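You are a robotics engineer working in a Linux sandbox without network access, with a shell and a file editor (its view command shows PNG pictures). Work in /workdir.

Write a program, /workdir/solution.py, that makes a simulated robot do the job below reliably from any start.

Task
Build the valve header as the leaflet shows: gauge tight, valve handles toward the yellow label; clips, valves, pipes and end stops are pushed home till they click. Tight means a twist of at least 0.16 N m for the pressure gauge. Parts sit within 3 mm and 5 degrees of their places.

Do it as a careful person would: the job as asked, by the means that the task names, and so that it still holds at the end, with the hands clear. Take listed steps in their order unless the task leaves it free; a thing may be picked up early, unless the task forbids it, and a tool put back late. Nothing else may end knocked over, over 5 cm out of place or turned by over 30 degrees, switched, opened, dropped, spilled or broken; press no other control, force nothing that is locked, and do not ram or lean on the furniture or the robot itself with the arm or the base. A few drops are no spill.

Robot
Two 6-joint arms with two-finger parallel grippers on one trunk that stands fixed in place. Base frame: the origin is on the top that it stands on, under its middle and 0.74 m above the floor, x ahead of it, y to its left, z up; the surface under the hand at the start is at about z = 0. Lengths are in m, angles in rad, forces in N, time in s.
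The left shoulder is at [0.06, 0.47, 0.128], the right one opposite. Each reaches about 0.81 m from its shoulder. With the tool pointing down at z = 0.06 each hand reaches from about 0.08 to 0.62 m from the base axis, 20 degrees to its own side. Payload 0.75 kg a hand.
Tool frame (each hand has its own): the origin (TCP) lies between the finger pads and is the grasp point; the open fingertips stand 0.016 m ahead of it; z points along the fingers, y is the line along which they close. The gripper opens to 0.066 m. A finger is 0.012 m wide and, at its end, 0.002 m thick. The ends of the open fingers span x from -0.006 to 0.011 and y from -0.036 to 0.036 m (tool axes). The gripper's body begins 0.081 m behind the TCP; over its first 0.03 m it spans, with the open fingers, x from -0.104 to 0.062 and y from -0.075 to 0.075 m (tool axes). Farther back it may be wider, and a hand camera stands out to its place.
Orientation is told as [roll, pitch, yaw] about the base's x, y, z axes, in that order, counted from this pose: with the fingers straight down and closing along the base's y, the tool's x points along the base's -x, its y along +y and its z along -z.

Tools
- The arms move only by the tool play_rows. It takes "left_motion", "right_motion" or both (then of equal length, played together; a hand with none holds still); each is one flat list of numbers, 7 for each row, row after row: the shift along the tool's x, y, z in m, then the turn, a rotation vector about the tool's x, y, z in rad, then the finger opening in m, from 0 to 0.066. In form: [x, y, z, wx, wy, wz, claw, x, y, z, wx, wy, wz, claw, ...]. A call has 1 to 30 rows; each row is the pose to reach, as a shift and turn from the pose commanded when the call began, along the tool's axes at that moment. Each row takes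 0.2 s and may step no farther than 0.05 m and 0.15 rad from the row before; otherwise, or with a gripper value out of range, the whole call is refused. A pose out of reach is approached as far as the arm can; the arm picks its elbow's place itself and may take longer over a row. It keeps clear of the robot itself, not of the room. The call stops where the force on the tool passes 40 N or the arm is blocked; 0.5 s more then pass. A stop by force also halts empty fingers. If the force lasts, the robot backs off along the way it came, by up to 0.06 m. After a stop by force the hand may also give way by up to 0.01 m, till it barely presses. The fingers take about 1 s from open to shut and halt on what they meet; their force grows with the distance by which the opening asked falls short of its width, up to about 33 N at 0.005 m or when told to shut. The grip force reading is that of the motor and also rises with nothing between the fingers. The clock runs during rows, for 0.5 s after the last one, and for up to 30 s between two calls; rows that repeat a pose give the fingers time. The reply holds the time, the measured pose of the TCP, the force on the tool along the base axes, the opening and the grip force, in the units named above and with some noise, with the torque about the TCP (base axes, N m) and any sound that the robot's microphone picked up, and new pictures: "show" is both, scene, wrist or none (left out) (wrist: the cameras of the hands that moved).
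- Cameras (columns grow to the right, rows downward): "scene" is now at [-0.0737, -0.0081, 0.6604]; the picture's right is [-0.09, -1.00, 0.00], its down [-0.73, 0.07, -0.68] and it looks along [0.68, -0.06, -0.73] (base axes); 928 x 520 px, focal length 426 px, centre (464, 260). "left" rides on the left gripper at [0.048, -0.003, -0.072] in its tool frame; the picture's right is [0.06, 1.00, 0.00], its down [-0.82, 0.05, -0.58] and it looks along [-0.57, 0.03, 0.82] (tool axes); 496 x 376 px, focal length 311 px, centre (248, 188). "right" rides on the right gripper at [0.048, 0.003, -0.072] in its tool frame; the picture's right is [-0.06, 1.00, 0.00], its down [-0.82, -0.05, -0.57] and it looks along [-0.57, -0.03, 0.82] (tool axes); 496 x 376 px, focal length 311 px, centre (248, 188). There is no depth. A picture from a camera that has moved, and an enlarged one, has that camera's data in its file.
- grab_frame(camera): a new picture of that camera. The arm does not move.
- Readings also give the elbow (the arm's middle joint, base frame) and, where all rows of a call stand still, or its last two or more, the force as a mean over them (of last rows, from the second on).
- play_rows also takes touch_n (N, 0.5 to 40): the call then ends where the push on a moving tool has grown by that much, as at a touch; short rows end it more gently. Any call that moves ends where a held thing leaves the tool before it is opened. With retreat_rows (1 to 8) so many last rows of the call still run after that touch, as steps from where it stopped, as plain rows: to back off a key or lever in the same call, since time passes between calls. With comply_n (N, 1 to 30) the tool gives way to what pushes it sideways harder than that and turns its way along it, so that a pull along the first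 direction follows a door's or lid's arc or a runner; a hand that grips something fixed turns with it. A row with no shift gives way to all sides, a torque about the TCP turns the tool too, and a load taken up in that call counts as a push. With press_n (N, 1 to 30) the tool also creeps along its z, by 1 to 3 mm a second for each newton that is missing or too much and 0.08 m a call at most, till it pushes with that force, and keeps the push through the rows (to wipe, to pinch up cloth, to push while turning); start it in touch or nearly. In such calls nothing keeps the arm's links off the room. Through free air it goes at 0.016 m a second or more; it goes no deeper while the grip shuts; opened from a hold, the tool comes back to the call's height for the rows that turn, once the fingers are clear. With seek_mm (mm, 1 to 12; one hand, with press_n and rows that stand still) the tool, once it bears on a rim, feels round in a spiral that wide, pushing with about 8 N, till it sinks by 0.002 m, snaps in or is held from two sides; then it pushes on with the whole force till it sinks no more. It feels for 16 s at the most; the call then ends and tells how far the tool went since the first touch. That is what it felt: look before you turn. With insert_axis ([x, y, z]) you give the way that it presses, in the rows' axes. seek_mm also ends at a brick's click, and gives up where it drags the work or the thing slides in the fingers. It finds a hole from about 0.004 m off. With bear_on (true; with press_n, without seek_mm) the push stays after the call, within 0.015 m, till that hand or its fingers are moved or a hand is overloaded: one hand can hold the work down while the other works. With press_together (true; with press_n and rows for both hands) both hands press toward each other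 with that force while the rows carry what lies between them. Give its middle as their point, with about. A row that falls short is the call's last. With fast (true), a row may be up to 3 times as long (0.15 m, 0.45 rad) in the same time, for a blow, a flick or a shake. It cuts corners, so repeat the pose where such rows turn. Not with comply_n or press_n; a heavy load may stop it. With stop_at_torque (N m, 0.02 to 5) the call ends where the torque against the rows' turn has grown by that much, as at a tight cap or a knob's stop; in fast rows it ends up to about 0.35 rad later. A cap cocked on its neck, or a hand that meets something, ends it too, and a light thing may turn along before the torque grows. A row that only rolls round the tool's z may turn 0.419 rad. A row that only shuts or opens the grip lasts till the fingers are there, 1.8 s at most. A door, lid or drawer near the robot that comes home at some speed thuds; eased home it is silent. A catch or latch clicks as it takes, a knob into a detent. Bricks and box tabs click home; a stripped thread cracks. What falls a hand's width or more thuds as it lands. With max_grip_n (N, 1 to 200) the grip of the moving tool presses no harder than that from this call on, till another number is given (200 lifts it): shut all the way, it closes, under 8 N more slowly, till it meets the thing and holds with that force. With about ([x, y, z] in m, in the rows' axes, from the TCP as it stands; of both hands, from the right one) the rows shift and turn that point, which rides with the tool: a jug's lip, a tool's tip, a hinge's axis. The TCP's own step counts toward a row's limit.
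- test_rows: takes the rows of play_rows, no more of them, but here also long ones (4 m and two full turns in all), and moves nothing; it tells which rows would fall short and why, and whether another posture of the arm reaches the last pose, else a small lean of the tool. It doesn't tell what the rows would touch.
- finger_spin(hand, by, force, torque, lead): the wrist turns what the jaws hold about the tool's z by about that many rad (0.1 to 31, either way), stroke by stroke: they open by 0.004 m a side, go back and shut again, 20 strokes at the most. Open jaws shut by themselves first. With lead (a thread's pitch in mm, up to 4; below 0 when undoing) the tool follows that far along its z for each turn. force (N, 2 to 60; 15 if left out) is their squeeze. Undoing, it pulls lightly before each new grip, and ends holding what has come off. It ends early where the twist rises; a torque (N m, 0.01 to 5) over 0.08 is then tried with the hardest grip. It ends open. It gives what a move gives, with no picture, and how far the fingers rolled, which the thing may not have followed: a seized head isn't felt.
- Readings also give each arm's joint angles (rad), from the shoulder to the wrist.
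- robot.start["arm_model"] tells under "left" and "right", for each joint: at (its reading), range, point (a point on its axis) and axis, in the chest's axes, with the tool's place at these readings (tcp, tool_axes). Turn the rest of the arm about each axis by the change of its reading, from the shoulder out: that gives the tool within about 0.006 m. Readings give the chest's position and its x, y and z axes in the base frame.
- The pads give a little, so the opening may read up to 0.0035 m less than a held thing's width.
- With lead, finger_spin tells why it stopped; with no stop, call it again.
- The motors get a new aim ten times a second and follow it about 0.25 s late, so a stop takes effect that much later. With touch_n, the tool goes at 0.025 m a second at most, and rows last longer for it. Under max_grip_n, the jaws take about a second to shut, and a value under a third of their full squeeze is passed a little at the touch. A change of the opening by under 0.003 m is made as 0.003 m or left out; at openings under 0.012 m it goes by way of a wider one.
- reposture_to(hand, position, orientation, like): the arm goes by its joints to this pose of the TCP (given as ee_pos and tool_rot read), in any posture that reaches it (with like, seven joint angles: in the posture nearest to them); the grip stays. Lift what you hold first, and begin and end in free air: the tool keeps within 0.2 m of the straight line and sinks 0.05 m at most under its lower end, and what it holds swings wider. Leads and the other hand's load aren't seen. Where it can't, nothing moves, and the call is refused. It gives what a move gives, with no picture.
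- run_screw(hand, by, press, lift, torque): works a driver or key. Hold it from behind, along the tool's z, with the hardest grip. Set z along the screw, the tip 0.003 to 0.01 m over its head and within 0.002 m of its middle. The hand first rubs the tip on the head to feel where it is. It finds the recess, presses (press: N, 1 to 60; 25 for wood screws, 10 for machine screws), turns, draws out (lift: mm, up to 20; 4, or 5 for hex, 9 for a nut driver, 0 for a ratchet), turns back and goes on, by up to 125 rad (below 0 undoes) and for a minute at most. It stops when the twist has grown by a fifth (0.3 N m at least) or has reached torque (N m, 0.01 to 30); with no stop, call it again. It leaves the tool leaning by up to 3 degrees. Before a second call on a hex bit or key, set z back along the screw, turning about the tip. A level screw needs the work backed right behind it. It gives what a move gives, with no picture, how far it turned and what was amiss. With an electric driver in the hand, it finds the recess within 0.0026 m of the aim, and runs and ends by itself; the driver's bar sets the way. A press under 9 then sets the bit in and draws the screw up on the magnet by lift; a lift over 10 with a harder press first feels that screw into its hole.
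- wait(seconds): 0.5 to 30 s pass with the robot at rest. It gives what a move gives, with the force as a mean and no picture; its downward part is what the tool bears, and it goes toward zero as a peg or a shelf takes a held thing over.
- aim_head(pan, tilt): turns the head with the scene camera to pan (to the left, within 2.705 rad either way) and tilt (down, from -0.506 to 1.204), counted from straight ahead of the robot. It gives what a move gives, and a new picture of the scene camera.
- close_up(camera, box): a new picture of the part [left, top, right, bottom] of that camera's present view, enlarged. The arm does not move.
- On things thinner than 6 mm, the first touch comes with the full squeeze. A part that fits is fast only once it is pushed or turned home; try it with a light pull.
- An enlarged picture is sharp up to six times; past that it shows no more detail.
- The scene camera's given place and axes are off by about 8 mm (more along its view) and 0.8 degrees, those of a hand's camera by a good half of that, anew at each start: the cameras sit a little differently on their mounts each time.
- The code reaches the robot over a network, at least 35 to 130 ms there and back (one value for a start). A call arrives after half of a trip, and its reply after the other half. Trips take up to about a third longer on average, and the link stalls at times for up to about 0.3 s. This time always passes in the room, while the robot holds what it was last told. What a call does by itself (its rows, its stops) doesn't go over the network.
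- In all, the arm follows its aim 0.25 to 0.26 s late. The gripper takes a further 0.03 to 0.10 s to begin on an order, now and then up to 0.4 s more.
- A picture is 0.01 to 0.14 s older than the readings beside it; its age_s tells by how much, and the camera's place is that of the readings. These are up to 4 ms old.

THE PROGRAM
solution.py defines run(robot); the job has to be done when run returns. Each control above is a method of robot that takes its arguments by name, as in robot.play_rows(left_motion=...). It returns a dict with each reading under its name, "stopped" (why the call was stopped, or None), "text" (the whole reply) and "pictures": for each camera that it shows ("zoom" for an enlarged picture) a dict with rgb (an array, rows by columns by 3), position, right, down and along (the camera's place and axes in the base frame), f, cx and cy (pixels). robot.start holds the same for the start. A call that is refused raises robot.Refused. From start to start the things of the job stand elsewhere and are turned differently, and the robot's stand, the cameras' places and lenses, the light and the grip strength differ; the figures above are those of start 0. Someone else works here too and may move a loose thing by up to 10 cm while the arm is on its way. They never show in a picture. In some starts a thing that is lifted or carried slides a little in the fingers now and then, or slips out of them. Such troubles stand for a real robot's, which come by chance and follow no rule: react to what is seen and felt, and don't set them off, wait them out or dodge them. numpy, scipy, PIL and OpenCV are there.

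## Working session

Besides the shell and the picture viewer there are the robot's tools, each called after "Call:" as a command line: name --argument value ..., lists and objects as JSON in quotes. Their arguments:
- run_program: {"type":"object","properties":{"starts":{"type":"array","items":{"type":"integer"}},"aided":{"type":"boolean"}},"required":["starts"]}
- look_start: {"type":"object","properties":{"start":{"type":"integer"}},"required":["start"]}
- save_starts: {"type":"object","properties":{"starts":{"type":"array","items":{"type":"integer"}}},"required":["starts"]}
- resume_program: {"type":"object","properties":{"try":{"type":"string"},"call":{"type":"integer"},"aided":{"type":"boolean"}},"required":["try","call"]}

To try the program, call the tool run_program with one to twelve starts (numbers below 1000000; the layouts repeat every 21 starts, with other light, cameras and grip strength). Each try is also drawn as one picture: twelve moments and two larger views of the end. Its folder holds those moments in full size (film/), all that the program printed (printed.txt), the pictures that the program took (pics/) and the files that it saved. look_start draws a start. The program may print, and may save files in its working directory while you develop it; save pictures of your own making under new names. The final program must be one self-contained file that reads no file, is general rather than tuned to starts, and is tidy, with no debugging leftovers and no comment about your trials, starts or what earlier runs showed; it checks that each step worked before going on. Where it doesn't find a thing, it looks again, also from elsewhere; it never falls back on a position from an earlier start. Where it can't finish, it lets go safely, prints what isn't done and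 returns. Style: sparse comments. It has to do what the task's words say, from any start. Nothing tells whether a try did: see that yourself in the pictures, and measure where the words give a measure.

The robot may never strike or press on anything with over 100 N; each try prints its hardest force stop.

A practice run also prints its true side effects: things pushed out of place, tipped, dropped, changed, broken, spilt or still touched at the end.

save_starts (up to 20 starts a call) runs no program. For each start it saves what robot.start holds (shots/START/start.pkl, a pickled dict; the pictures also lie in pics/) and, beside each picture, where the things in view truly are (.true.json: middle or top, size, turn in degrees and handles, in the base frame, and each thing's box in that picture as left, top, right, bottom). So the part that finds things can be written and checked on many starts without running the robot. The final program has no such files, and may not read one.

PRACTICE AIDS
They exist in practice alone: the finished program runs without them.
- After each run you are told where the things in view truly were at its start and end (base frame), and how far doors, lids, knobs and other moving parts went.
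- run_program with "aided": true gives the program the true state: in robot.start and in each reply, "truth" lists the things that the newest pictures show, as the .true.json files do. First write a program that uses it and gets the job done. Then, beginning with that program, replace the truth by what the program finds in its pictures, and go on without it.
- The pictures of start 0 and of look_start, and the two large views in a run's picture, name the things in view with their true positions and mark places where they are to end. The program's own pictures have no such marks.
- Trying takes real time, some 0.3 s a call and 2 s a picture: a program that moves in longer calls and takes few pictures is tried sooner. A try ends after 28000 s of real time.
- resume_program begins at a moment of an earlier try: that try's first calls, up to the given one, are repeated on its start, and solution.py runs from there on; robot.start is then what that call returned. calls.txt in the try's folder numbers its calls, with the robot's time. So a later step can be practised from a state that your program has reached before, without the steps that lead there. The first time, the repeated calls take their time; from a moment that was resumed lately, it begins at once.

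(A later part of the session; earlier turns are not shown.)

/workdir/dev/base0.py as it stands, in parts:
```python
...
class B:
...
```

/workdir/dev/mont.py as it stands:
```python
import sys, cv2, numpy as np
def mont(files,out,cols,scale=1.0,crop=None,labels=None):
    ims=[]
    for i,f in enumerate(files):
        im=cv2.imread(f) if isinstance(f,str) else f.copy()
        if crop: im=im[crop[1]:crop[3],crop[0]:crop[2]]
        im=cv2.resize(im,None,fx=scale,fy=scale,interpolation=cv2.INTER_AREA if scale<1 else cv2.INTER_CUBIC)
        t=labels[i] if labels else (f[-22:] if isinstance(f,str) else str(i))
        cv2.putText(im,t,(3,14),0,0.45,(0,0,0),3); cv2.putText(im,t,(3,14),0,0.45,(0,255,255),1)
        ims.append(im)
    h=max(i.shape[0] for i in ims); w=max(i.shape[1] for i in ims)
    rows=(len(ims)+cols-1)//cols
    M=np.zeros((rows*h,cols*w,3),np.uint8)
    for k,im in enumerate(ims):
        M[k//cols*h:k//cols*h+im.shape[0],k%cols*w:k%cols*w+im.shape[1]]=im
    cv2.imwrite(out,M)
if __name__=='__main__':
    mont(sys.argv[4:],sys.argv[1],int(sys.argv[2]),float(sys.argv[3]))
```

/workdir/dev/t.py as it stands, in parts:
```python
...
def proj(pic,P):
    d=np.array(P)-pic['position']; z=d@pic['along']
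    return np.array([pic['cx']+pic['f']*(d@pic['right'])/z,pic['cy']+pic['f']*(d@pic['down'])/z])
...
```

View /workdir/view/a.png

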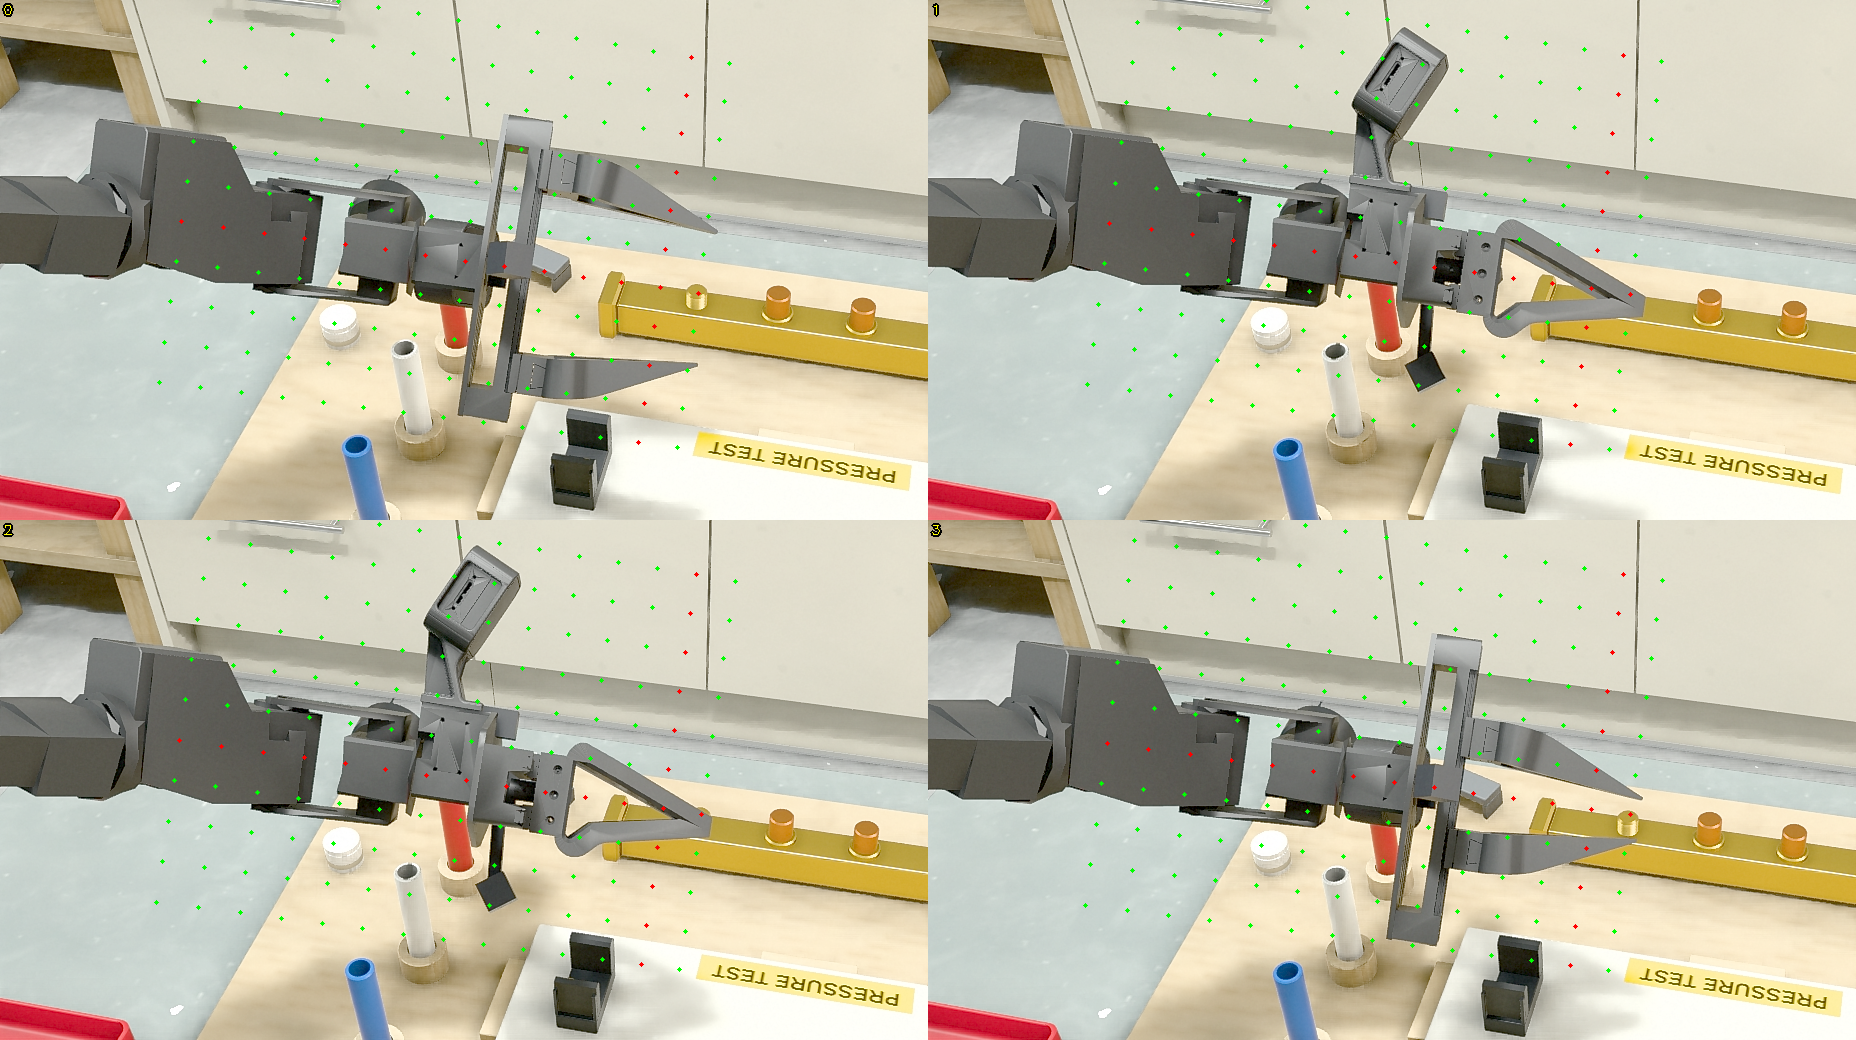

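```bash
cd /workdir; mkdir -p src; cat > src/a_geom.py <<'E'
"""Builds the valve header. Lengths are in mm, poses are 4 x 4 matrices."""
import itertools

import cv2
import numpy as np
from scipy.spatial.transform import Rotation

PI = np.pi
DEG = PI / 180
X, Y, Z = np.eye(3)
RNG = np.random.default_rng(0)


# ---------------------------------------------------------------- geometry

def unit(v):
    return v / (np.linalg.norm(v, axis=-1, keepdims=True) + 1e-12)


def norm(v):
    return float(np.linalg.norm(v))


def rot(w):
    a = norm(w)
    if a < 1e-12:
        return np.eye(3)
    x, y, z = np.asarray(w) / a
    k = np.array([[0, -z, y], [z, 0, -x], [-y, x, 0]])
    return np.eye(3) + np.sin(a) * k + (1 - np.cos(a)) * k @ k


def rotvec(R):
    return Rotation.from_matrix(R[:3, :3]).as_rotvec()


def pose(p=(0, 0, 0), R=None):
    T = np.eye(4)
    T[:3, 3] = p
    if R is not None:
        T[:3, :3] = R
    return T


def turn(w, about=(0, 0, 0)):
    R = rot(w)
    return pose(about - R @ about, R)


def inv(T):
    return pose(-T[:3, :3].T @ T[:3, 3], T[:3, :3].T)


def apply(T, P):
    return np.asarray(P, float) @ T[:3, :3].T + T[:3, 3]


def shifted(T, v):
    return pose(T[:3, 3] + v, T[:3, :3])


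def gap(A, B):
    """Shift and turn, in base axes, that lead from A to B."""
    return B[:3, 3] - A[:3, 3], rotvec(B[:3, :3] @ A[:3, :3].T)


def nudged(T, v, w):
    return pose(T[:3, 3] + v, rot(w) @ T[:3, :3])


def blend(A, B, s):
    v, w = gap(A, B)
    return nudged(A, s * v, s * w)


def angle(a, b):
    return float(np.arccos(np.clip(unit(a) @ unit(b), -1, 1)))


def swing(a, b):
    """The least turn that takes direction a to direction b."""
    return unit(np.cross(a, b)) * angle(a, b)


def frame(z, x):
    z = unit(np.asarray(z, float))
    y = unit(np.cross(z, x))
    return np.c_[np.cross(y, z), y, z]


def heading(a):
    return np.array([np.cos(a), np.sin(a), 0])


# ---------------------------------------------------------------- solids

RED, BLUE, WHITE, BRASS, COPPER, BLACK, GREY, WOOD, PLAIN = range(9)
BOX, ROD, RING = range(3)


def box(x, y, z, stuff):
    lim = np.array([a if np.ndim(a) else (-a, a) for a in (x, y, z)], float)
    lim.sort(axis=1)
    return BOX, np.eye(3), lim.mean(1), np.diff(lim)[:, 0] / 2, stuff


def rod(r, z0, z1, stuff, at=(0, 0, 0), axis=Z, kind=ROD):
    R = frame(axis, Y if abs(axis[1]) < .9 else X)
    return kind, R, at + axis * (z0 + z1) / 2, np.array([r, r, abs(z1 - z0) / 2]), stuff


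def ring(r, z, stuff, **place):
    """A circle that shows in pictures but has no body."""
    return rod(r, z, z, stuff, kind=RING, **place)


class Shape:
    """A set of boxes and cylinders."""

    def __init__(self, solids=(), arrays=None):
        self.arrays = arrays or [np.array(a) for a in zip(*solids)]
        self.kind, self.R, self.c, self.half, self.stuff = self.arrays
        self.marks = None

    def at(self, T):
        out = Shape(arrays=[self.kind, T[:3, :3] @ self.R, apply(T, self.c), self.half, self.stuff])
        out.marks = self.creases()
        return out

    def only(self, keep):
        return Shape(arrays=[a[keep] for a in self.arrays])

    def __add__(self, other):
        if other is None:
            return self
        return Shape(arrays=[np.concatenate(p) for p in zip(self.arrays, other.arrays)])

    def local(self, P):
        return (P[None] - self.c[:, None]) @ self.R

    def distance(self, P):
        """Signed distance of each point from each solid."""
        L = self.local(P)
        q = np.abs(L) - self.half[:, None]
        k = self.kind != BOX
        q[k, :, 0] = np.hypot(L[k, :, 0], L[k, :, 1]) - self.half[k, :1]
        q[k, :, 1] = -1e3
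        d = np.sqrt((np.maximum(q, 0) ** 2).sum(-1)) + np.minimum(q.max(-1), 0)
        d[self.kind == RING] = 1e3
        return d

    def cast(self, eye, P, shrink=0.):
        """First solid on each ray from eye through P, and where (1 is at P)."""
        o = self.local(eye[None]).astype(np.float32)
        d = ((P - eye) @ self.R + 1e-9).astype(np.float32)
        h = np.maximum(self.half - shrink, 1e-3)[:, None].astype(np.float32)
        a, b = (-h - o) / d, (h - o) / d
        lo, hi = np.minimum(a, b), np.maximum(a, b)
        t0 = np.maximum(np.maximum(lo[..., 0], lo[..., 1]), lo[..., 2])
        t1 = np.minimum(np.minimum(hi[..., 0], hi[..., 1]), hi[..., 2])
        k = self.kind == ROD
        o, d = o[k], d[k]
        A = d[..., 0] ** 2 + d[..., 1] ** 2
        mid = -(o[..., 0] * d[..., 0] + o[..., 1] * d[..., 1]) / A
        room = h[k, :, 0] ** 2 - (o[..., 0] * d[..., 1] - o[..., 1] * d[..., 0]) ** 2 / A
        span = np.where(room > 0, np.sqrt(np.abs(room) / A), -1)
        t0[k], t1[k] = np.maximum(t0[k], mid - span), np.minimum(t1[k], mid + span)
        t0[(t0 > t1) | (t0 < 0) | (self.kind == RING)[:, None]] = np.inf
        first = t0.argmin(0)
        return first, t0[first, np.arange(len(P))]

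    def creases(self):
        """Points on the box edges and cylinder rims: solid, place in it, direction."""
        if self.marks is None:
            out = []
            for k, (kind, h) in enumerate(zip(self.kind, self.half)):
                if kind == BOX:
                    for axis, s, t in itertools.product(range(3), (-1, 1), (-1, 1)):
                        u = np.roll([[v, s, t] for v in spread(h[axis])], axis, 1)
                        out.append((np.full(len(u), k), u, np.tile(np.eye(3)[axis], (len(u), 1))))
                    continue
                a = np.linspace(0, 2 * PI, int(np.clip(h[0] * 3, 16, 56)), endpoint=False)
                for s in (-1, 1)[:1 + (kind == ROD)]:
                    out.append((np.full(len(a), k), np.c_[np.cos(a), np.sin(a), 0 * a + s],
                                np.c_[-np.sin(a), np.cos(a), 0 * a]))
            self.marks = [np.concatenate(a) for a in zip(*out)]
        return self.marks

    def outline(self, eye):
        """The creases and the cylinders' flanks as seen from eye."""
        out = [self.creases()]
        for k in np.flatnonzero(self.kind == ROD):
            o = (eye - self.c[k]) @ self.R[k]
            ratio = self.half[k, 0] / (np.hypot(o[0], o[1]) + 1e-9)
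            if ratio < 1:
                v = spread(self.half[k, 2])
                for a in np.arctan2(o[1], o[0]) + np.arccos(ratio) * np.array([-1, 1]):
                    out.append((np.full(len(v), k), heading(a) + np.outer(v, Z), np.tile(Z, (len(v), 1))))
        return [np.concatenate(a) for a in zip(*out)]

    def points(self, k, u):
        return self.c[k] + np.einsum('nij,nj->ni', self.R[k], u * self.half[k])


def spread(half):
    n = int(np.clip(half if half < 16 else 12 + half / 4, 1, 50))
    return (np.arange(n) * 2 + 1) / n - 1


def join(shapes):
    shapes = [s for s in shapes if s is not None]
    return Shape(arrays=[np.concatenate(a) for a in zip(*(s.arrays for s in shapes))]) if shapes else None
E
cat > src/c_vision.py <<'E'


# ---------------------------------------------------------------- pictures

def ramp(v, lo, hi):
    return np.clip((v - lo) / (hi - lo), 0, 1)


def stuff_maps(rgb):
    """How much each pixel looks like each material, from 0 to 1."""
    h, s, v = cv2.split(cv2.cvtColor(cv2.GaussianBlur(rgb, (0, 0), .8), cv2.COLOR_RGB2HSV))
    h = np.where(h > 300, h - 360, h)
    lit = ramp(v * s, .03, .09)
    return {
        RED: ramp(s, .45, .62) * ramp(h, 16, 9) * ramp(h, -40, -25) * lit,
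        BLUE: ramp(s, .35, .52) * ramp(h, 195, 205) * ramp(h, 260, 245) * lit,
        WHITE: ramp(s, .2, .1) * ramp(v, .45, .8),
        BRASS: ramp(s, .54, .7) * ramp(h, 27, 33) * ramp(h, 68, 58) * lit,
        COPPER: ramp(s, .54, .7) * ramp(h, 8, 14) * ramp(h, 33, 27) * lit,
        BLACK: ramp(v, .36, .2) * ramp(v * s, .16, .09),
        GREY: ramp(v, .62, .45) * ramp(v * s, .16, .09),
    }


def sample(image, uv):
    uv = uv.astype(np.float32)
    return cv2.remap(image, uv[..., 0], uv[..., 1], cv2.INTER_LINEAR, borderMode=cv2.BORDER_REPLICATE)


class View:
    """A picture with its camera; T is the camera's pose in the frame that is fitted in."""

    def __init__(self, picture, gain=1.):
        self.raw = picture['rgb']
        self.rgb = (self.raw * (gain / 255.)).astype(np.float32)
        self.f = picture['f']
        self.centre = np.array([picture['cx'], picture['cy']]) - .5
        self.size = np.array(self.rgb.shape[1::-1])
        self.told = pose(np.array(picture['position']) * 1e3, frame(picture['along'], picture['right']))
        self.T = self.told
        self.stuff = stuff_maps(self.rgb)
        self.smooth = cv2.GaussianBlur(np.sqrt(self.rgb + .02), (0, 0), .9)
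        self.fields = {}

    @property
    def eye(self):
        return self.T[:3, 3]

    def project(self, P):
        L = (P - self.eye) @ self.T[:3, :3]
        return self.centre + self.f * L[..., :2] / np.maximum(L[..., 2:], 1)

    def depth(self, P):
        return (P - self.eye) @ self.T[:3, 2]

    def rays(self, uv):
        d = (np.asarray(uv, float) - self.centre) / self.f
        return d @ self.T[:3, :2].T + self.T[:3, 2]

    def on_level(self, uv, z):
        d = self.rays(uv)
        return self.eye + d * (z - self.eye[2]) / d[..., 2:]

    def inside(self, uv, margin=3):
        return ((uv > margin) & (uv < self.size - 1 - margin)).all(-1)

    def field(self, stuff, blur):
        """Slope of a material's map, or doubled edge direction, about 1 on a clean edge."""
        if (stuff, blur) not in self.fields:
            if stuff is None:
                if blur == 0:
                    gx, gy = (cv2.Sobel(self.smooth, -1, a, 1 - a, scale=1 / 8) for a in (1, 0))
                    xx, yy, xy = ((a * b).sum(-1) for a, b in ((gx, gx), (gy, gy), (gx, gy)))
                    out = np.dstack([xx - yy, 2 * xy]) / (xx + yy + 4e-4)[..., None]
                else:
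                    out = cv2.GaussianBlur(self.field(None, 0), (0, 0), blur) * (.5 + blur / 2)
            else:
                m = cv2.GaussianBlur(self.stuff[stuff], (0, 0), blur)
                out = np.dstack([cv2.Sobel(m, -1, a, 1 - a, scale=(blur + .3) * 2.5 / 8) for a in (1, 0)])
            self.fields[stuff, blur] = out
        return self.fields[stuff, blur]


class Edges:
    """The visible edge points of a shape in a view, with the material on either side."""

    def __init__(self, view, shape, others=None, most=500):
        self.view = view
        k, u, d = shape.outline(view.eye)
        P = shape.points(k, u)
        keep = np.flatnonzero(view.inside(view.project(P)) & (view.depth(P) > 15))
        keep = keep[shape.cast(view.eye, P[keep], .08)[1] > 1 - .4 / view.depth(P[keep])]
        if len(keep) > 1.5 * most:
            keep = keep[np.linspace(0, len(keep) - 1, int(1.5 * most)).astype(int)]
        k, u, d, P = k[keep], u[keep], d[keep], P[keep]
        uv, z = view.project(P), view.depth(P)
        t = view.project(P + .1 * np.einsum('nij,nj->ni', shape.R[k], d)) - uv
        n = unit(np.c_[-t[:, 1], t[:, 0]])
        good = np.linalg.norm(t, axis=1) * z / view.f > .02
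        whole = shape + others
        sides = []
        for s in (-1, 1):
            first, far = whole.cast(view.eye, view.eye + view.rays(uv + 2 * s * n) * z[:, None])
            sides.append(np.where(np.isfinite(far), whole.stuff[first], -1))
            good &= ~((first >= len(shape.kind)) & (far < 1 - 6 / z))
        self.k, self.u, self.P, self.uv, self.z, self.n = (a[good] for a in (k, u, P, uv, z, n))
        self.behind, self.ahead = sides[0][good], sides[1][good]
        self.border = self.behind != self.ahead
        self.count = len(self.P)

    def slope(self, about):
        """Pixel shift of each point for a shift and a turn of the shape about a point."""
        R = self.view.T[:3, :3]
        xy = (self.uv - self.view.centre) / self.view.f
        J = (R.T[None, :2] - xy[..., None] * R[:, 2]) * (self.view.f / self.z)[:, None, None]
        return np.concatenate([J, np.cross((self.P - about)[:, None], J)], -1)

    def support(self, uv, blur, pick=slice(None)):
        """How well the picture shows these edges at the places uv (points by tries by 2)."""
        n, behind, ahead = self.n[pick], self.behind[pick], self.ahead[pick]
        n = n.astype(np.float32)[:, None]
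        e = sample(self.view.field(None, blur), uv)
        plain = e[..., 0] * (n[..., 0] ** 2 - n[..., 1] ** 2) + e[..., 1] * 2 * n[..., 0] * n[..., 1]
        out = .4 * np.clip(plain, -.3, 1)
        signed, count = np.zeros_like(out), np.zeros((len(out), 1), np.float32)
        for stuff in self.view.stuff:
            sign = (ahead == stuff).astype(np.float32) - (behind == stuff)
            i = np.flatnonzero(sign)
            if len(i):
                g = sample(self.view.field(stuff, blur), uv[i])
                signed[i] += sign[i, None] * (g[..., 0] * n[i, :, 0] + g[..., 1] * n[i, :, 1])
                count[i] += 1
        return out + .6 * np.clip(signed / np.sqrt(np.maximum(count, 1)), -.5, 1)

    def measure(self, reach):
        """Offset along the normal to the likeliest edge near each point, and its weight."""
        steps = np.arange(-np.ceil(reach) - 1, np.ceil(reach) + 1.1, .5)
        uv = self.uv[:, None] + steps[:, None] * self.n[:, None]
        colour = sample(self.view.smooth, uv)
        g = np.linalg.norm(colour[:, 2:] - colour[:, :-2], axis=-1)
        fit = np.maximum(self.support(uv[:, 2:-2], 1.5), 0)
        mid = g[:, 1:-1]
        merit = fit * mid / (mid + .02) * ((mid >= g[:, 2:]) & (mid >= g[:, :-2]))
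        i = (merit * np.exp(-(steps[2:-2] / reach) ** 2)).argmax(1)
        j = np.arange(self.count)
        a, b, c = g[j, i], g[j, i + 1], g[j, i + 2]
        return steps[i + 2] + .25 * np.clip((c - a) / (2 * b - a - c + 1e-9), -1, 1), merit[j, i]


def leeway(shift, spin, axes=np.eye(3)):
    """Six columns that span the likely shifts (mm) and turns (degrees) along the given axes."""
    S = np.zeros((6, 6))
    S[:3, :3] = axes[:3, :3] * shift
    S[3:, 3:] = axes[:3, :3] * spin * DEG
    return S


class Fit:
    """Pose of a shape from its edges in one or more views, starting from a guess T and a leeway."""

    def __init__(self, views, shape, T, S, others=None, about=(0, 0, 0), search=True, tries=500):
        self.views, self.shape, self.others, self.S = views, shape, others, S
        self.start, self.about = T, apply(T, about)
        self.x = np.zeros(6)
        self.score, self.count, self.matched, self.cov = 0., 0, 0., S @ S.T
        if search:
            self.search(tries)
        self.refine((5, 3, 2, 1.5) if search else (7, 4, 2.5, 1.5))

    @property
    def T(self):
        m = self.S @ self.x
        return shifted(turn(m[3:], self.about), m[:3]) @ self.start

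    def edges(self, most=500):
        shape = self.shape.at(self.T)
        found = [Edges(v, shape, self.others, most) for v in self.views]
        pivot = self.about + (self.S @ self.x)[:3]
        return [(e, e.slope(pivot) @ self.S) for e in found if e.count]

    def search(self, tries):
        swarm, shrink = None, 1.
        for blur in (12, 6, 6, 3, 3, 1.5):
            seen = self.edges(130)
            if not seen:
                return
            J = np.concatenate([j for _, j in seen])
            size = np.sqrt((J ** 2).sum(1).mean(0)) + 1e-6
            if swarm is None:
                if blur > 3 and size.max() < 1.2 * blur:
                    continue
                swarm = RNG.normal(size=(3 * tries, 6))
            else:
                jitter = RNG.normal(size=(tries, 6)) * np.minimum(.7 * blur / size, shrink)
                jitter[:len(swarm)] = 0
                swarm = np.resize(swarm, (tries, 6)) + jitter
            shrink *= .7
            score = 0
            for e, j in seen:
                uv = e.uv[:, None] + (j @ (swarm - self.x).T).transpose(0, 2, 1)
                score = score + e.support(uv, blur).sum(0)
            score = score / len(J) - .004 * (swarm ** 2).sum(1)
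            swarm = swarm[np.argsort(-score)[:tries // 12]]
            self.x = swarm[0].copy()

    def refine(self, reaches):
        for reach in reaches:
            seen = self.edges()
            if not seen:
                self.score, self.count, self.matched = 0., 0, 0.
                return
            J = np.concatenate([np.einsum('ni,nij->nj', e.n, j) for e, j in seen])
            off, merit = (np.concatenate(a) for a in zip(*(e.measure(reach) for e, _ in seen)))
            step = np.zeros(6)
            for _ in range(5):
                miss = off - J @ step
                w = merit / (1 + (miss / (reach / 2.5)) ** 2) ** 2 * min(1, 150 / len(J))
                H = J.T @ (w[:, None] * J) + np.eye(6)
                step = np.linalg.solve(H, J.T @ (w * off) - self.x)
            self.x = self.x + step
        hit = merit * np.exp(-(miss / 1.5) ** 2)
        border = np.concatenate([e.border for e, _ in seen])
        self.count = int(border.sum())
        self.score = float(hit.sum() / (self.count + .4 * (len(J) - self.count) + 10))
        self.matched = float(((hit > .12) & border).sum() / (self.count + 5))
        self.cov = self.S @ np.linalg.inv(H) @ self.S.T
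E
cat > dev/util.py <<'E'
import sys,glob,json,pickle,time
sys.path.insert(0,'/workdir/dev')
for f in sorted(glob.glob('/workdir/src/*.py')): exec(compile(open(f).read(),f,'exec'))
from mont import mont
np.set_printoptions(precision=2,suppress=True,linewidth=170)
def loadpic(f):
    d=json.load(open(f[:-4]+'.json')); d['rgb']=cv2.imread(f)[...,::-1].copy(); return d
def draw(view,items,others=None,k=1,gamma=1):
    im=cv2.resize(np.ascontiguousarray((255*(view.raw[...,::-1]/255.)**gamma).astype(np.uint8)),None,fx=k,fy=k,interpolation=cv2.INTER_CUBIC)
    for i,sh in enumerate(items):
        e=Edges(view,sh,others,2000)
        for u,b in zip(e.uv,e.border): cv2.circle(im,tuple(((u+.5)*k*8-4).astype(int)),7,[(0,255,0),(255,0,255),(255,255,0)][i%3] if b else (0,160,255),-1,cv2.LINE_AA,3)
    return im
E
cat > dev/geo.py <<'E'
exec(open('/workdir/dev/util.py').read())
G=dict(pt=16,sy=120,sb=12,sx=23,sw=10,ci=13.5,co=19.5,ct=56,rw=2,rt=50,lx0=34,lx1=50,ly=56,
 bar=13,fl=16,f0=140,f1=150,ir=10.5,sp=27.5,sd=55,sr=7.5,cr=10,ch=3,tr=6.5,th=12,
 vl=19,vu=17,vb=11.3,vr2=12,h0=19,h1=25.5,hw=4.5,hz0=14,hz1=48,st=4,bore=8,
 nr=9,nh=14,kr=5,gy0=-11,gy1=10,
 kz=12,kl=20.3,kw=9.5,kx=23,kW=10)
def mount(g):
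    s=[box(55,170,(0,g['pt']),WHITE),box((g['lx0'],g['lx1']),g['ly'],(g['pt']-1,g['pt']+.1),BRASS)]
    for y in (-g['sy'],g['sy']):
        b=g['pt']+g['sb']; w=g['sw']
        s.append(box(g['sx'],(y-w,y+w),(g['pt'],b),BLACK))
        for a in (-1,1):
            s.append(box((a*g['ci'],a*g['co']),(y-w,y+w),(b,g['ct']-2),BLACK))
            s.append(box((a*(g['ci']+2),a*(g['co']-1)),(y-w,y+w),(g['ct']-3,g['ct']),BLACK))
            for c in (-1,1): s.append(box((a*g['co'],a*g['sx']),(y+c*w,y+c*(w-g['rw'])),(b,g['rt']),BLACK))
    return Shape(s)
def header(g):
    b=g['bar']
    s=[box(b,g['f0'],b,BRASS),box(g['fl'],(g['f0'],g['f1']),g['fl'],BRASS),box(g['fl'],(-g['f0'],-g['f1']),g['fl'],BRASS),rod(g['ir'],-168,-g['f1'],BRASS,axis=Y)]
    for y in (g['sp'],g['sp']-g['sd'],g['sp']-2*g['sd']):
        s+=[rod(g['cr'],b,b+g['ch'],BRASS,y*Y),rod(g['sr'],b+g['ch'],32,COPPER,y*Y),rod(g['sr']-1,31,33,COPPER,y*Y)]
    s+=[rod(g['tr'],b,b+g['th'],BRASS,(g['sp']+g['sd'])*Y)]
    return Shape(s)
board=Shape([box((-105,225),350,(-14,0),WOOD)])
if __name__=='__main__':
    fs=sorted(glob.glob('/workdir/runs/004_start0/pics/01[3-8]_zoom.png'))
    vs=[View(loadpic(f)) for f in fs]
    M=pose([425,50,14])
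    t=time.time()
    f=Fit(vs,mount(G)+board,M,leeway(8,.8),about=[0,0,0]); print(f.score,f.matched,gap(M,f.T),time.time()-t)
    C=M@inv(f.T)
    for v in vs: v.T=C@v.told
    print(vs[0].T-vs[0].told)
    H=pose([575,50,30])
    mont([draw(v,[(mount(G)+board).at(M),header(G).at(H)]) for v in (vs[0],vs[1],vs[3],vs[5])],'/workdir/view/a.png',2)
E
python3 dev/geo.py
```

```text
0.252523017058656 0.506050605060506 (array([-8.3 , -6.63,  4.83]), array([-0.  ,  0.01, -0.01])) 1.0841093063354492
[[ 0.01  0.    0.01  4.38]
 [ 0.   -0.01  0.01  1.11]
 [-0.   -0.01  0.   -8.27]
 [ 0.    0.    0.    0.  ]]
```

View /workdir/view/a.png

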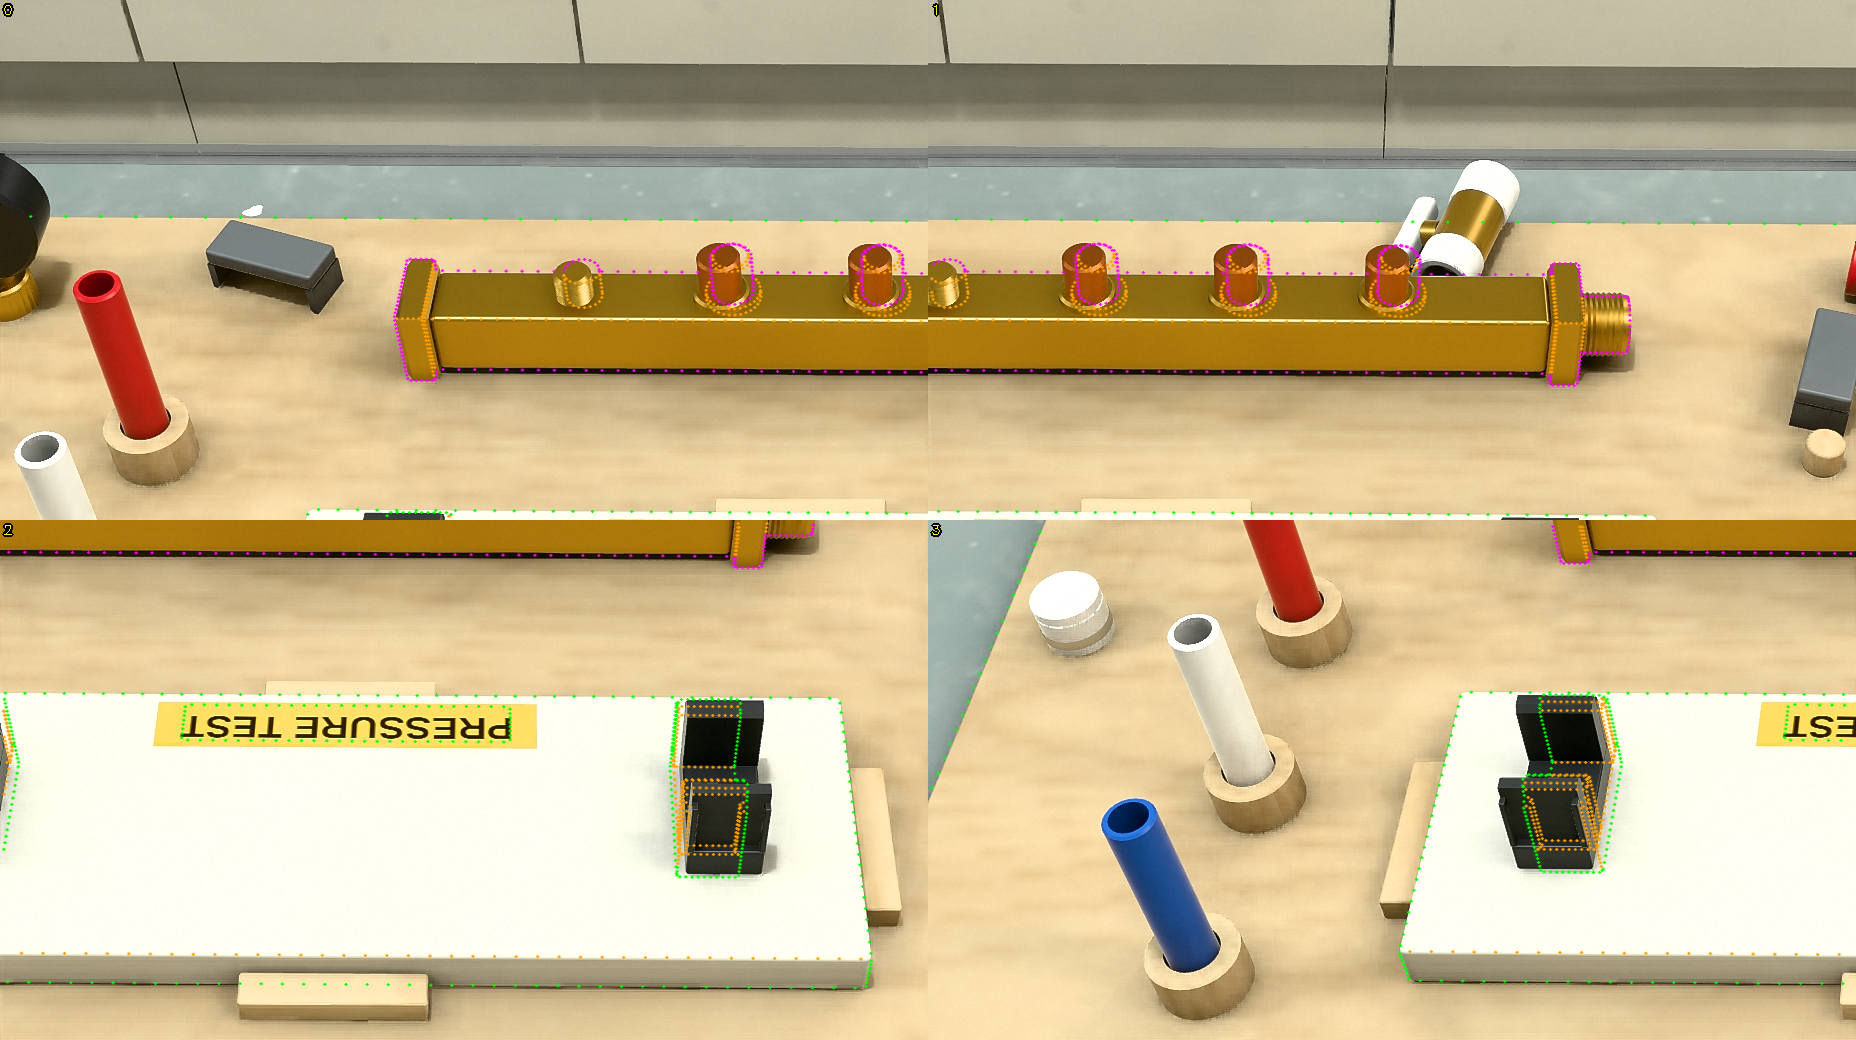

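```bash
cd /workdir; cat > dev/geo2.py <<'E'
src=open('/workdir/dev/geo.py').read().split("if __name__")[0]; exec(src)
def bundle(make,g,keys,groups,reaches=(8,5,3,2,2,1.5),prior=.5):
    """groups: [views,T,others,S]"""
    g0=dict(g)
    for reach in reaches:
        rows=[];offs=[];ms=[];n=len(keys)+6*len(groups)
        sh=make(g); pert=[make({**g,k:g[k]+.05}) for k in keys]
        for gi,(views,T,oth,S) in enumerate(groups):
            for v in views:
                e=Edges(v,sh.at(T),oth,1500)
                if not e.count: continue
                J=np.zeros((e.count,n)); J[:,len(keys)+6*gi:len(keys)+6*gi+6]=np.einsum('ni,nij->nj',e.n,e.slope(T[:3,3])@S)
                for i,p in enumerate(pert):
                    J[:,i]=((v.project(apply(T,p.points(e.k,e.u)))-e.uv)*e.n).sum(1)/.05
                o,m=e.measure(reach); rows.append(J);offs.append(o);ms.append(m)
        J,o,m=map(np.concatenate,(rows,offs,ms)); st=np.zeros(n)
        for _ in range(6):
            r=o-J@st; w=m/(1+(r/(reach/2))**2)**2
            H=J.T@(w[:,None]*J)+np.eye(n)*prior; st=np.linalg.solve(H,J.T@(w*o))
        for i,k in enumerate(keys): g[k]+=st[i]
        for gi,gr in enumerate(groups):
            x=gr[3]@st[len(keys)+6*gi:len(keys)+6*gi+6]; gr[1]=nudged(gr[1],x[:3],x[3:])
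    sd=np.sqrt(np.diag(np.linalg.inv(H)))
    print(' '.join(f'{k}={g[k]:.2f}({s:.2f})' for k,s in zip(keys,sd)),'rms',np.sqrt((w*r*r).sum()/w.sum()).round(2))
def valve(g,c=BLUE):
    s=[rod(12,.7,g['vl'],c),rod(11.3,0,1,c),rod(g['vb'],g['vl'],62-g['vu'],BRASS),rod(g['vr2'],62-g['vu'],61.3,c),rod(g['vr2']-.7,61,62,c),
       rod(g['st'],10,g['h0']+1,BRASS,(g['hz0']+g['hz1'])/2*Z,X),box((g['h0'],g['h1']),g['hw'],(g['hz0'],g['hz1']),c),ring(g['bore'],0,c),ring(g['bore'],62,c)]
    return Shape(s)
def gauge(g):
    return Shape([rod(g['nr'],0,g['nh'],BRASS),rod(g['kr'],g['nh'],21,BRASS),rod(25,g['gy0']+2,g['gy1'],BLACK,g['gz']*Z,X),rod(23,g['gy0'],g['gy1'],BLACK,g['gz']*Z,X)])
def clip(g):
    return Shape([box(g['kx'],g['kW'],(g['kz'],g['kt']),GREY)]+[box((a*g['kl'],a*g['ko']),g['kw'],(0,g['kz']),GREY) for a in (-1,1)])
def stop(g,c=RED):
    return Shape([rod(g['er'],0.5,g['e1'],c),rod(g['er'],g['e1'],g['e2'],PLAIN),rod(g['er'],g['e2'],g['e3'],c),rod(12,g['e3'],g['e4'],c),rod(g['e5'],g['e4'],22,c)])
G.update(sy=125,sw=12,sx=22,sp=31,ly=65,lx0=31,lx1=52,co=19,ko=23,kt=19,gz=45,er=12,e1=3,e2=7,e3=15,e4=20,e5=10)
SV=[View(loadpic(f)) for f in sorted(glob.glob('/workdir/runs/004_start0/pics/01[3-8]_zoom.png'))]
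M=pose([425,50,14]); H=pose([575,50,30])
def hv(n,run='008'): return View(loadpic(f'/workdir/runs/{run}_start0/pics/{n:03d}_zoom.png'))
f=Fit(SV,mount(G)+board,M,leeway(8,.8))
for v in SV: v.T=M@inv(f.T)@v.told
def grp(v,sh,T,about=(0,0,0)):
    f=max((Fit([v],sh,T,leeway(6,3),about=about) for _ in range(4)),key=lambda f:f.score)
    print('  fit',round(f.score,2),apply(f.T,about)-apply(T,about),gap(T,f.T)[1]/DEG); return [[v],f.T,None,leeway(2,1)]
if __name__=='__main__':
    gs=[[SV,M,None,leeway(2,.3)]]+[grp(hv(n),mount(G),M,[0,y,30]) for n,y in ((29,125),(36,125),(142,-125))]
    bundle(lambda g:mount(g),G,['pt','sy','sb','sx','sw','ci','co','rw','rt','lx0','lx1','ly'],gs)
    ims=[draw(g[0][0],[mount(G).at(g[1])]) for g in gs[1:]]
    for v in SV: v.T=M@inv(gs[0][1])@v.T
    gs=[[SV,H,None,leeway(2,.3)]]+[grp(hv(n),header(G),H,[0,y,10]) for n,y in ((22,100),(121,-130),(128,-100))]
    bundle(header,G,['bar','fl','f0','ir','sp','sd','sr','cr','ch','tr','th'],gs); print(gs[0][1][:3,3])
    ims+=[draw(g[0][0],[header(G).at(g[1])]) for g in gs[1:]]
    mont(ims,'/workdir/view/a.png',3,1.3)
E
python3 dev/geo2.py
```

```text
  fit 0.34 [ 3.89 -2.79  3.47] [-0.92 -1.47  0.32]
  fit 0.46 [-0.36 -3.65  5.84] [-1.04 -1.51 -1.09]
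  fit 0.27 [ 7.19 -0.19  3.02] [ 1.18 -1.91 -0.17]
pt=18.72(0.12) sy=125.51(0.05) sb=11.58(0.07) sx=23.11(0.03) sw=12.33(0.02) ci=13.75(0.03) co=20.86(0.06) rw=1.71(0.08) rt=52.87(0.15) lx0=30.85(0.08) lx1=51.00(0.08) ly=65.31(0.08) rms 0.33
  fit 0.25 [2.81 1.67 4.7 ] [ 0.38 -0.06  0.9 ]
  fit 0.36 [ 7.95 -3.91  2.8 ] [-0.17 -2.35 -0.65]
  fit 0.27 [ 5.85 -3.9   3.59] [ 0.71 -0.32  0.26]
bar=13.22(0.02) fl=15.25(0.06) f0=138.07(0.08) ir=10.73(0.10) sp=32.07(0.13) sd=55.18(0.05) sr=8.01(0.04) cr=10.34(0.08) ch=2.67(0.09) tr=7.11(0.12) th=11.29(0.18) rms 0.32
[573.9   49.87  33.57]
```

View /workdir/view/a.png

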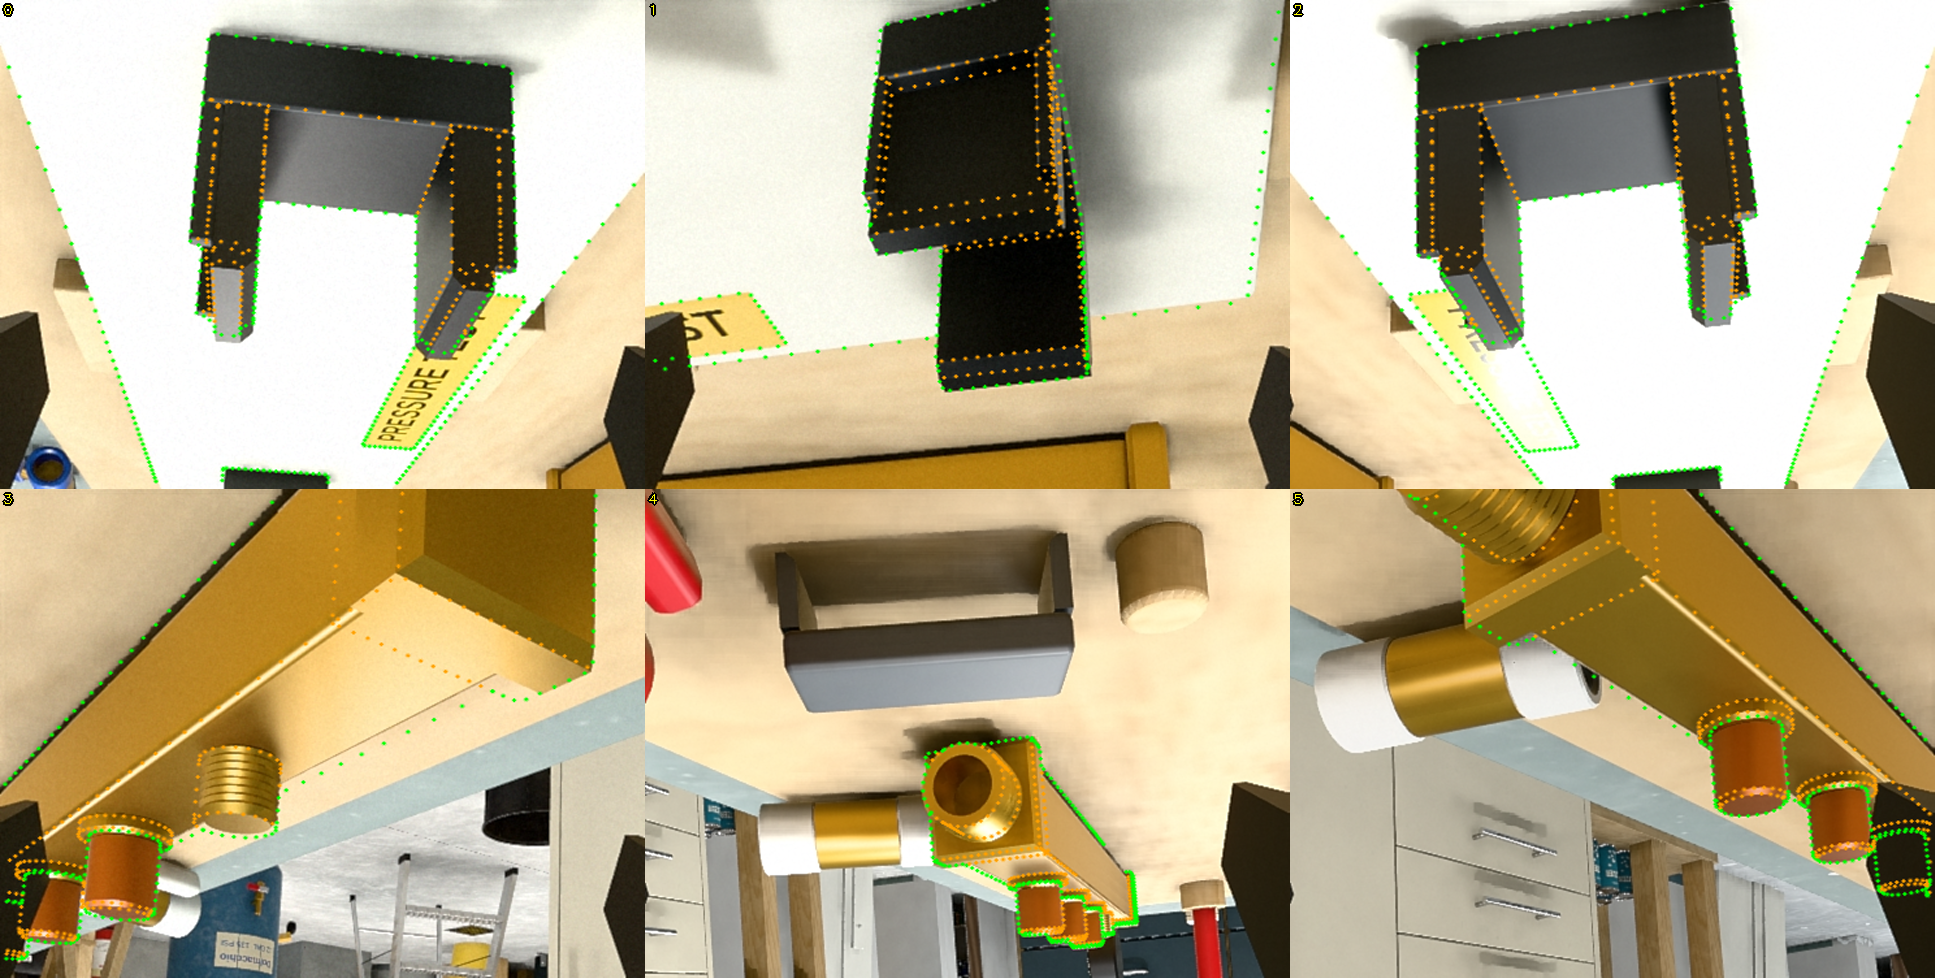

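```bash
cd /workdir; cat > dev/geo3.py <<'E'
src=open('/workdir/dev/geo2.py').read().split("if __name__")[0]; exec(src)
G.update(pt=16,sy=125,sb=12,sx=22.5,sw=12,ci=13.4,co=19.8,rw=1.7,rt=51,ct=56,lx0=31,lx1=51,ly=65,sp=31,sr=7.8,tr=7,fc=1.5,ty=85,sh=33,c1=2,c2=1,cz=2)
def mount(g):
    s=[box(55,170,(0,g['pt']),WHITE),box((g['lx0'],g['lx1']),g['ly'],(g['pt']-1,g['pt']+.1),BRASS)]
    for y in (-g['sy'],g['sy']):
        b=g['pt']+g['sb']; w=g['sw']
        s.append(box(g['sx'],(y-w,y+w),(g['pt'],b),BLACK))
        for a in (-1,1):
            s.append(box((a*g['ci'],a*g['co']),(y-w,y+w),(b,g['ct']-g['cz']),BLACK))
            s.append(box((a*(g['ci']+g['c1']),a*(g['co']-g['c2'])),(y-w,y+w),(g['ct']-3,g['ct']),BLACK))
            for c in (-1,1): s.append(box((a*g['co'],a*g['sx']),(y+c*w,y+c*(w-g['rw'])),(b,g['rt']),BLACK))
    return Shape(s)
def header(g):
    b=g['bar']; c=g['fc']
    s=[box(b,g['f0'],b,BRASS),rod(g['ir'],-168,-g['f1'],BRASS,axis=Y)]
    for a in (-1,1): s+=[box(16,(a*g['f0'],a*(150-c)),16-c,BRASS),box(16-c,(a*g['f0'],a*(150-c)),16,BRASS),box(16-c,(a*145,a*150),16-c,BRASS)]
    for y in (g['sp'],g['sp']-g['sd'],g['sp']-2*g['sd']):
        s+=[rod(g['cr'],b,b+g['ch'],BRASS,y*Y),rod(g['sr'],b+g['ch'],g['sh']-1,COPPER,y*Y),rod(g['sr']-1,31,g['sh'],COPPER,y*Y)]
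    s+=[rod(g['tr'],b,b+g['th'],BRASS,g['ty']*Y)]
    return Shape(s)
def both(g): return mount(g)+board+header(g).at(pose([150,0,16]))
if __name__=='__main__':
    gs=[[SV,M,None,leeway(2,.3)]]+[grp(hv(n),both(G),M,[0,y,30]) for n,y in ((29,125),(36,125),(142,-125),(31,125) )[:3]]+[grp(hv(n),both(G),M,[150,y,26]) for n,y in ((22,100),(121,-130),(128,-100))]
    bundle(both,G,['pt','sy','sb','sx','sw','ci','co','rw','rt','ct','c1','c2','cz','lx0','lx1','ly','bar','fc','f0','ir','sp','sd','sr','cr','ch','tr','th','ty','sh'],gs,(5,4,3,3,2,2,2,1.5,1.5))
    print(gap(M,gs[0][1]))
    ims=[draw(g[0][0],[both(G).at(g[1])],gamma=.7) for g in gs[1:]]
    mont(ims,'/workdir/view/a.png',3,1.3)
    for v in SV: v.T=M@inv(gs[0][1])@v.T
    def T3(c,yaw,tilt,mid,roll=0): 
        R=rot(Z*yaw*DEG)@rot(X*tilt*DEG)@rot(Z*roll*DEG); return pose(np.array(c)-R@mid,R)
    ims=[]
    def multi(v,sh,Ts,about):
        f=max((Fit([v],sh,T,leeway(6,5),about=about) for T in Ts for _ in range(2)),key=lambda f:f.score); print('  ',round(f.score,2),f.T[:3,2],f.T[:3,0],apply(f.T,about)); return [[v],f.T,None,leeway(2,2)]
    for mk,keys,L in ((valve,['vl','vu','vb','vr2','h0','h1','hw','hz0','hz1','st','bore'],[(100,[293,-190,12],173),(107,[293,-190,12],173),(135,[605,-235,26],164)]),):
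        gs=[]
        for n,c,yaw in L:
            Ts=[pose(np.array(c)-31*a,frame(a,heading(yaw*DEG)-.35*Z)) for a in (heading((yaw+90)*DEG),heading((yaw-90)*DEG))]
            gs.append(multi(hv(n),mk(G,BLUE if n<130 else RED),Ts,[0,0,31]))
        bundle(mk,G,keys,gs[:2]); ims+=[draw(g[0][0],[mk(G).at(g[1])]) for g in gs]
    gs=[multi(hv(8),gauge(G),[pose([600,360,14])],[0,0,35])]; bundle(gauge,G,['nr','nh','kr','gy0'],gs); ims+=[draw(g[0][0],[gauge(G).at(g[1])]) for g in gs]
    gs=[multi(hv(121),clip(G),[pose([558,-192,14],rot(Z*-17*DEG))],[0,0,10]),[SV[:3],pose([611,258,14],rot(Z*71*DEG)),None,leeway(1,1)]]; bundle(clip,G,['kz','kl','kw','ko','kW'],gs); ims+=[draw(g[0][0],[clip(G).at(g[1])]) for g in gs[:1]]
    gs=[multi(hv(114),stop(G),[pose([478,-335,0])],[0,0,10])]; bundle(stop,G,['er','e1','e2','e3','e4','e5'],gs); ims+=[draw(g[0][0],[stop(G).at(g[1])]) for g in gs]
    mont(ims,'/workdir/view/b.png',3,1.3)
E
python3 dev/geo3.py
```

```text
Traceback (most recent call last):
  File "/workdir/dev/geo3.py", line 1, in <module>
    src=open('/workdir/dev/geo2.py').read().split("if __name__")[0]; exec(src)
                                                                     ~~~~^^^^^
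  File "<string>", line 1
    src=open('/workdir/dev/geo.py').read().split("
                                                 ^
SyntaxError: unterminated string literal (detected at line 1)
```

View /workdir/view/b.png

```text
The path /workdir/view/b.png does not exist. Please provide a valid path.
```

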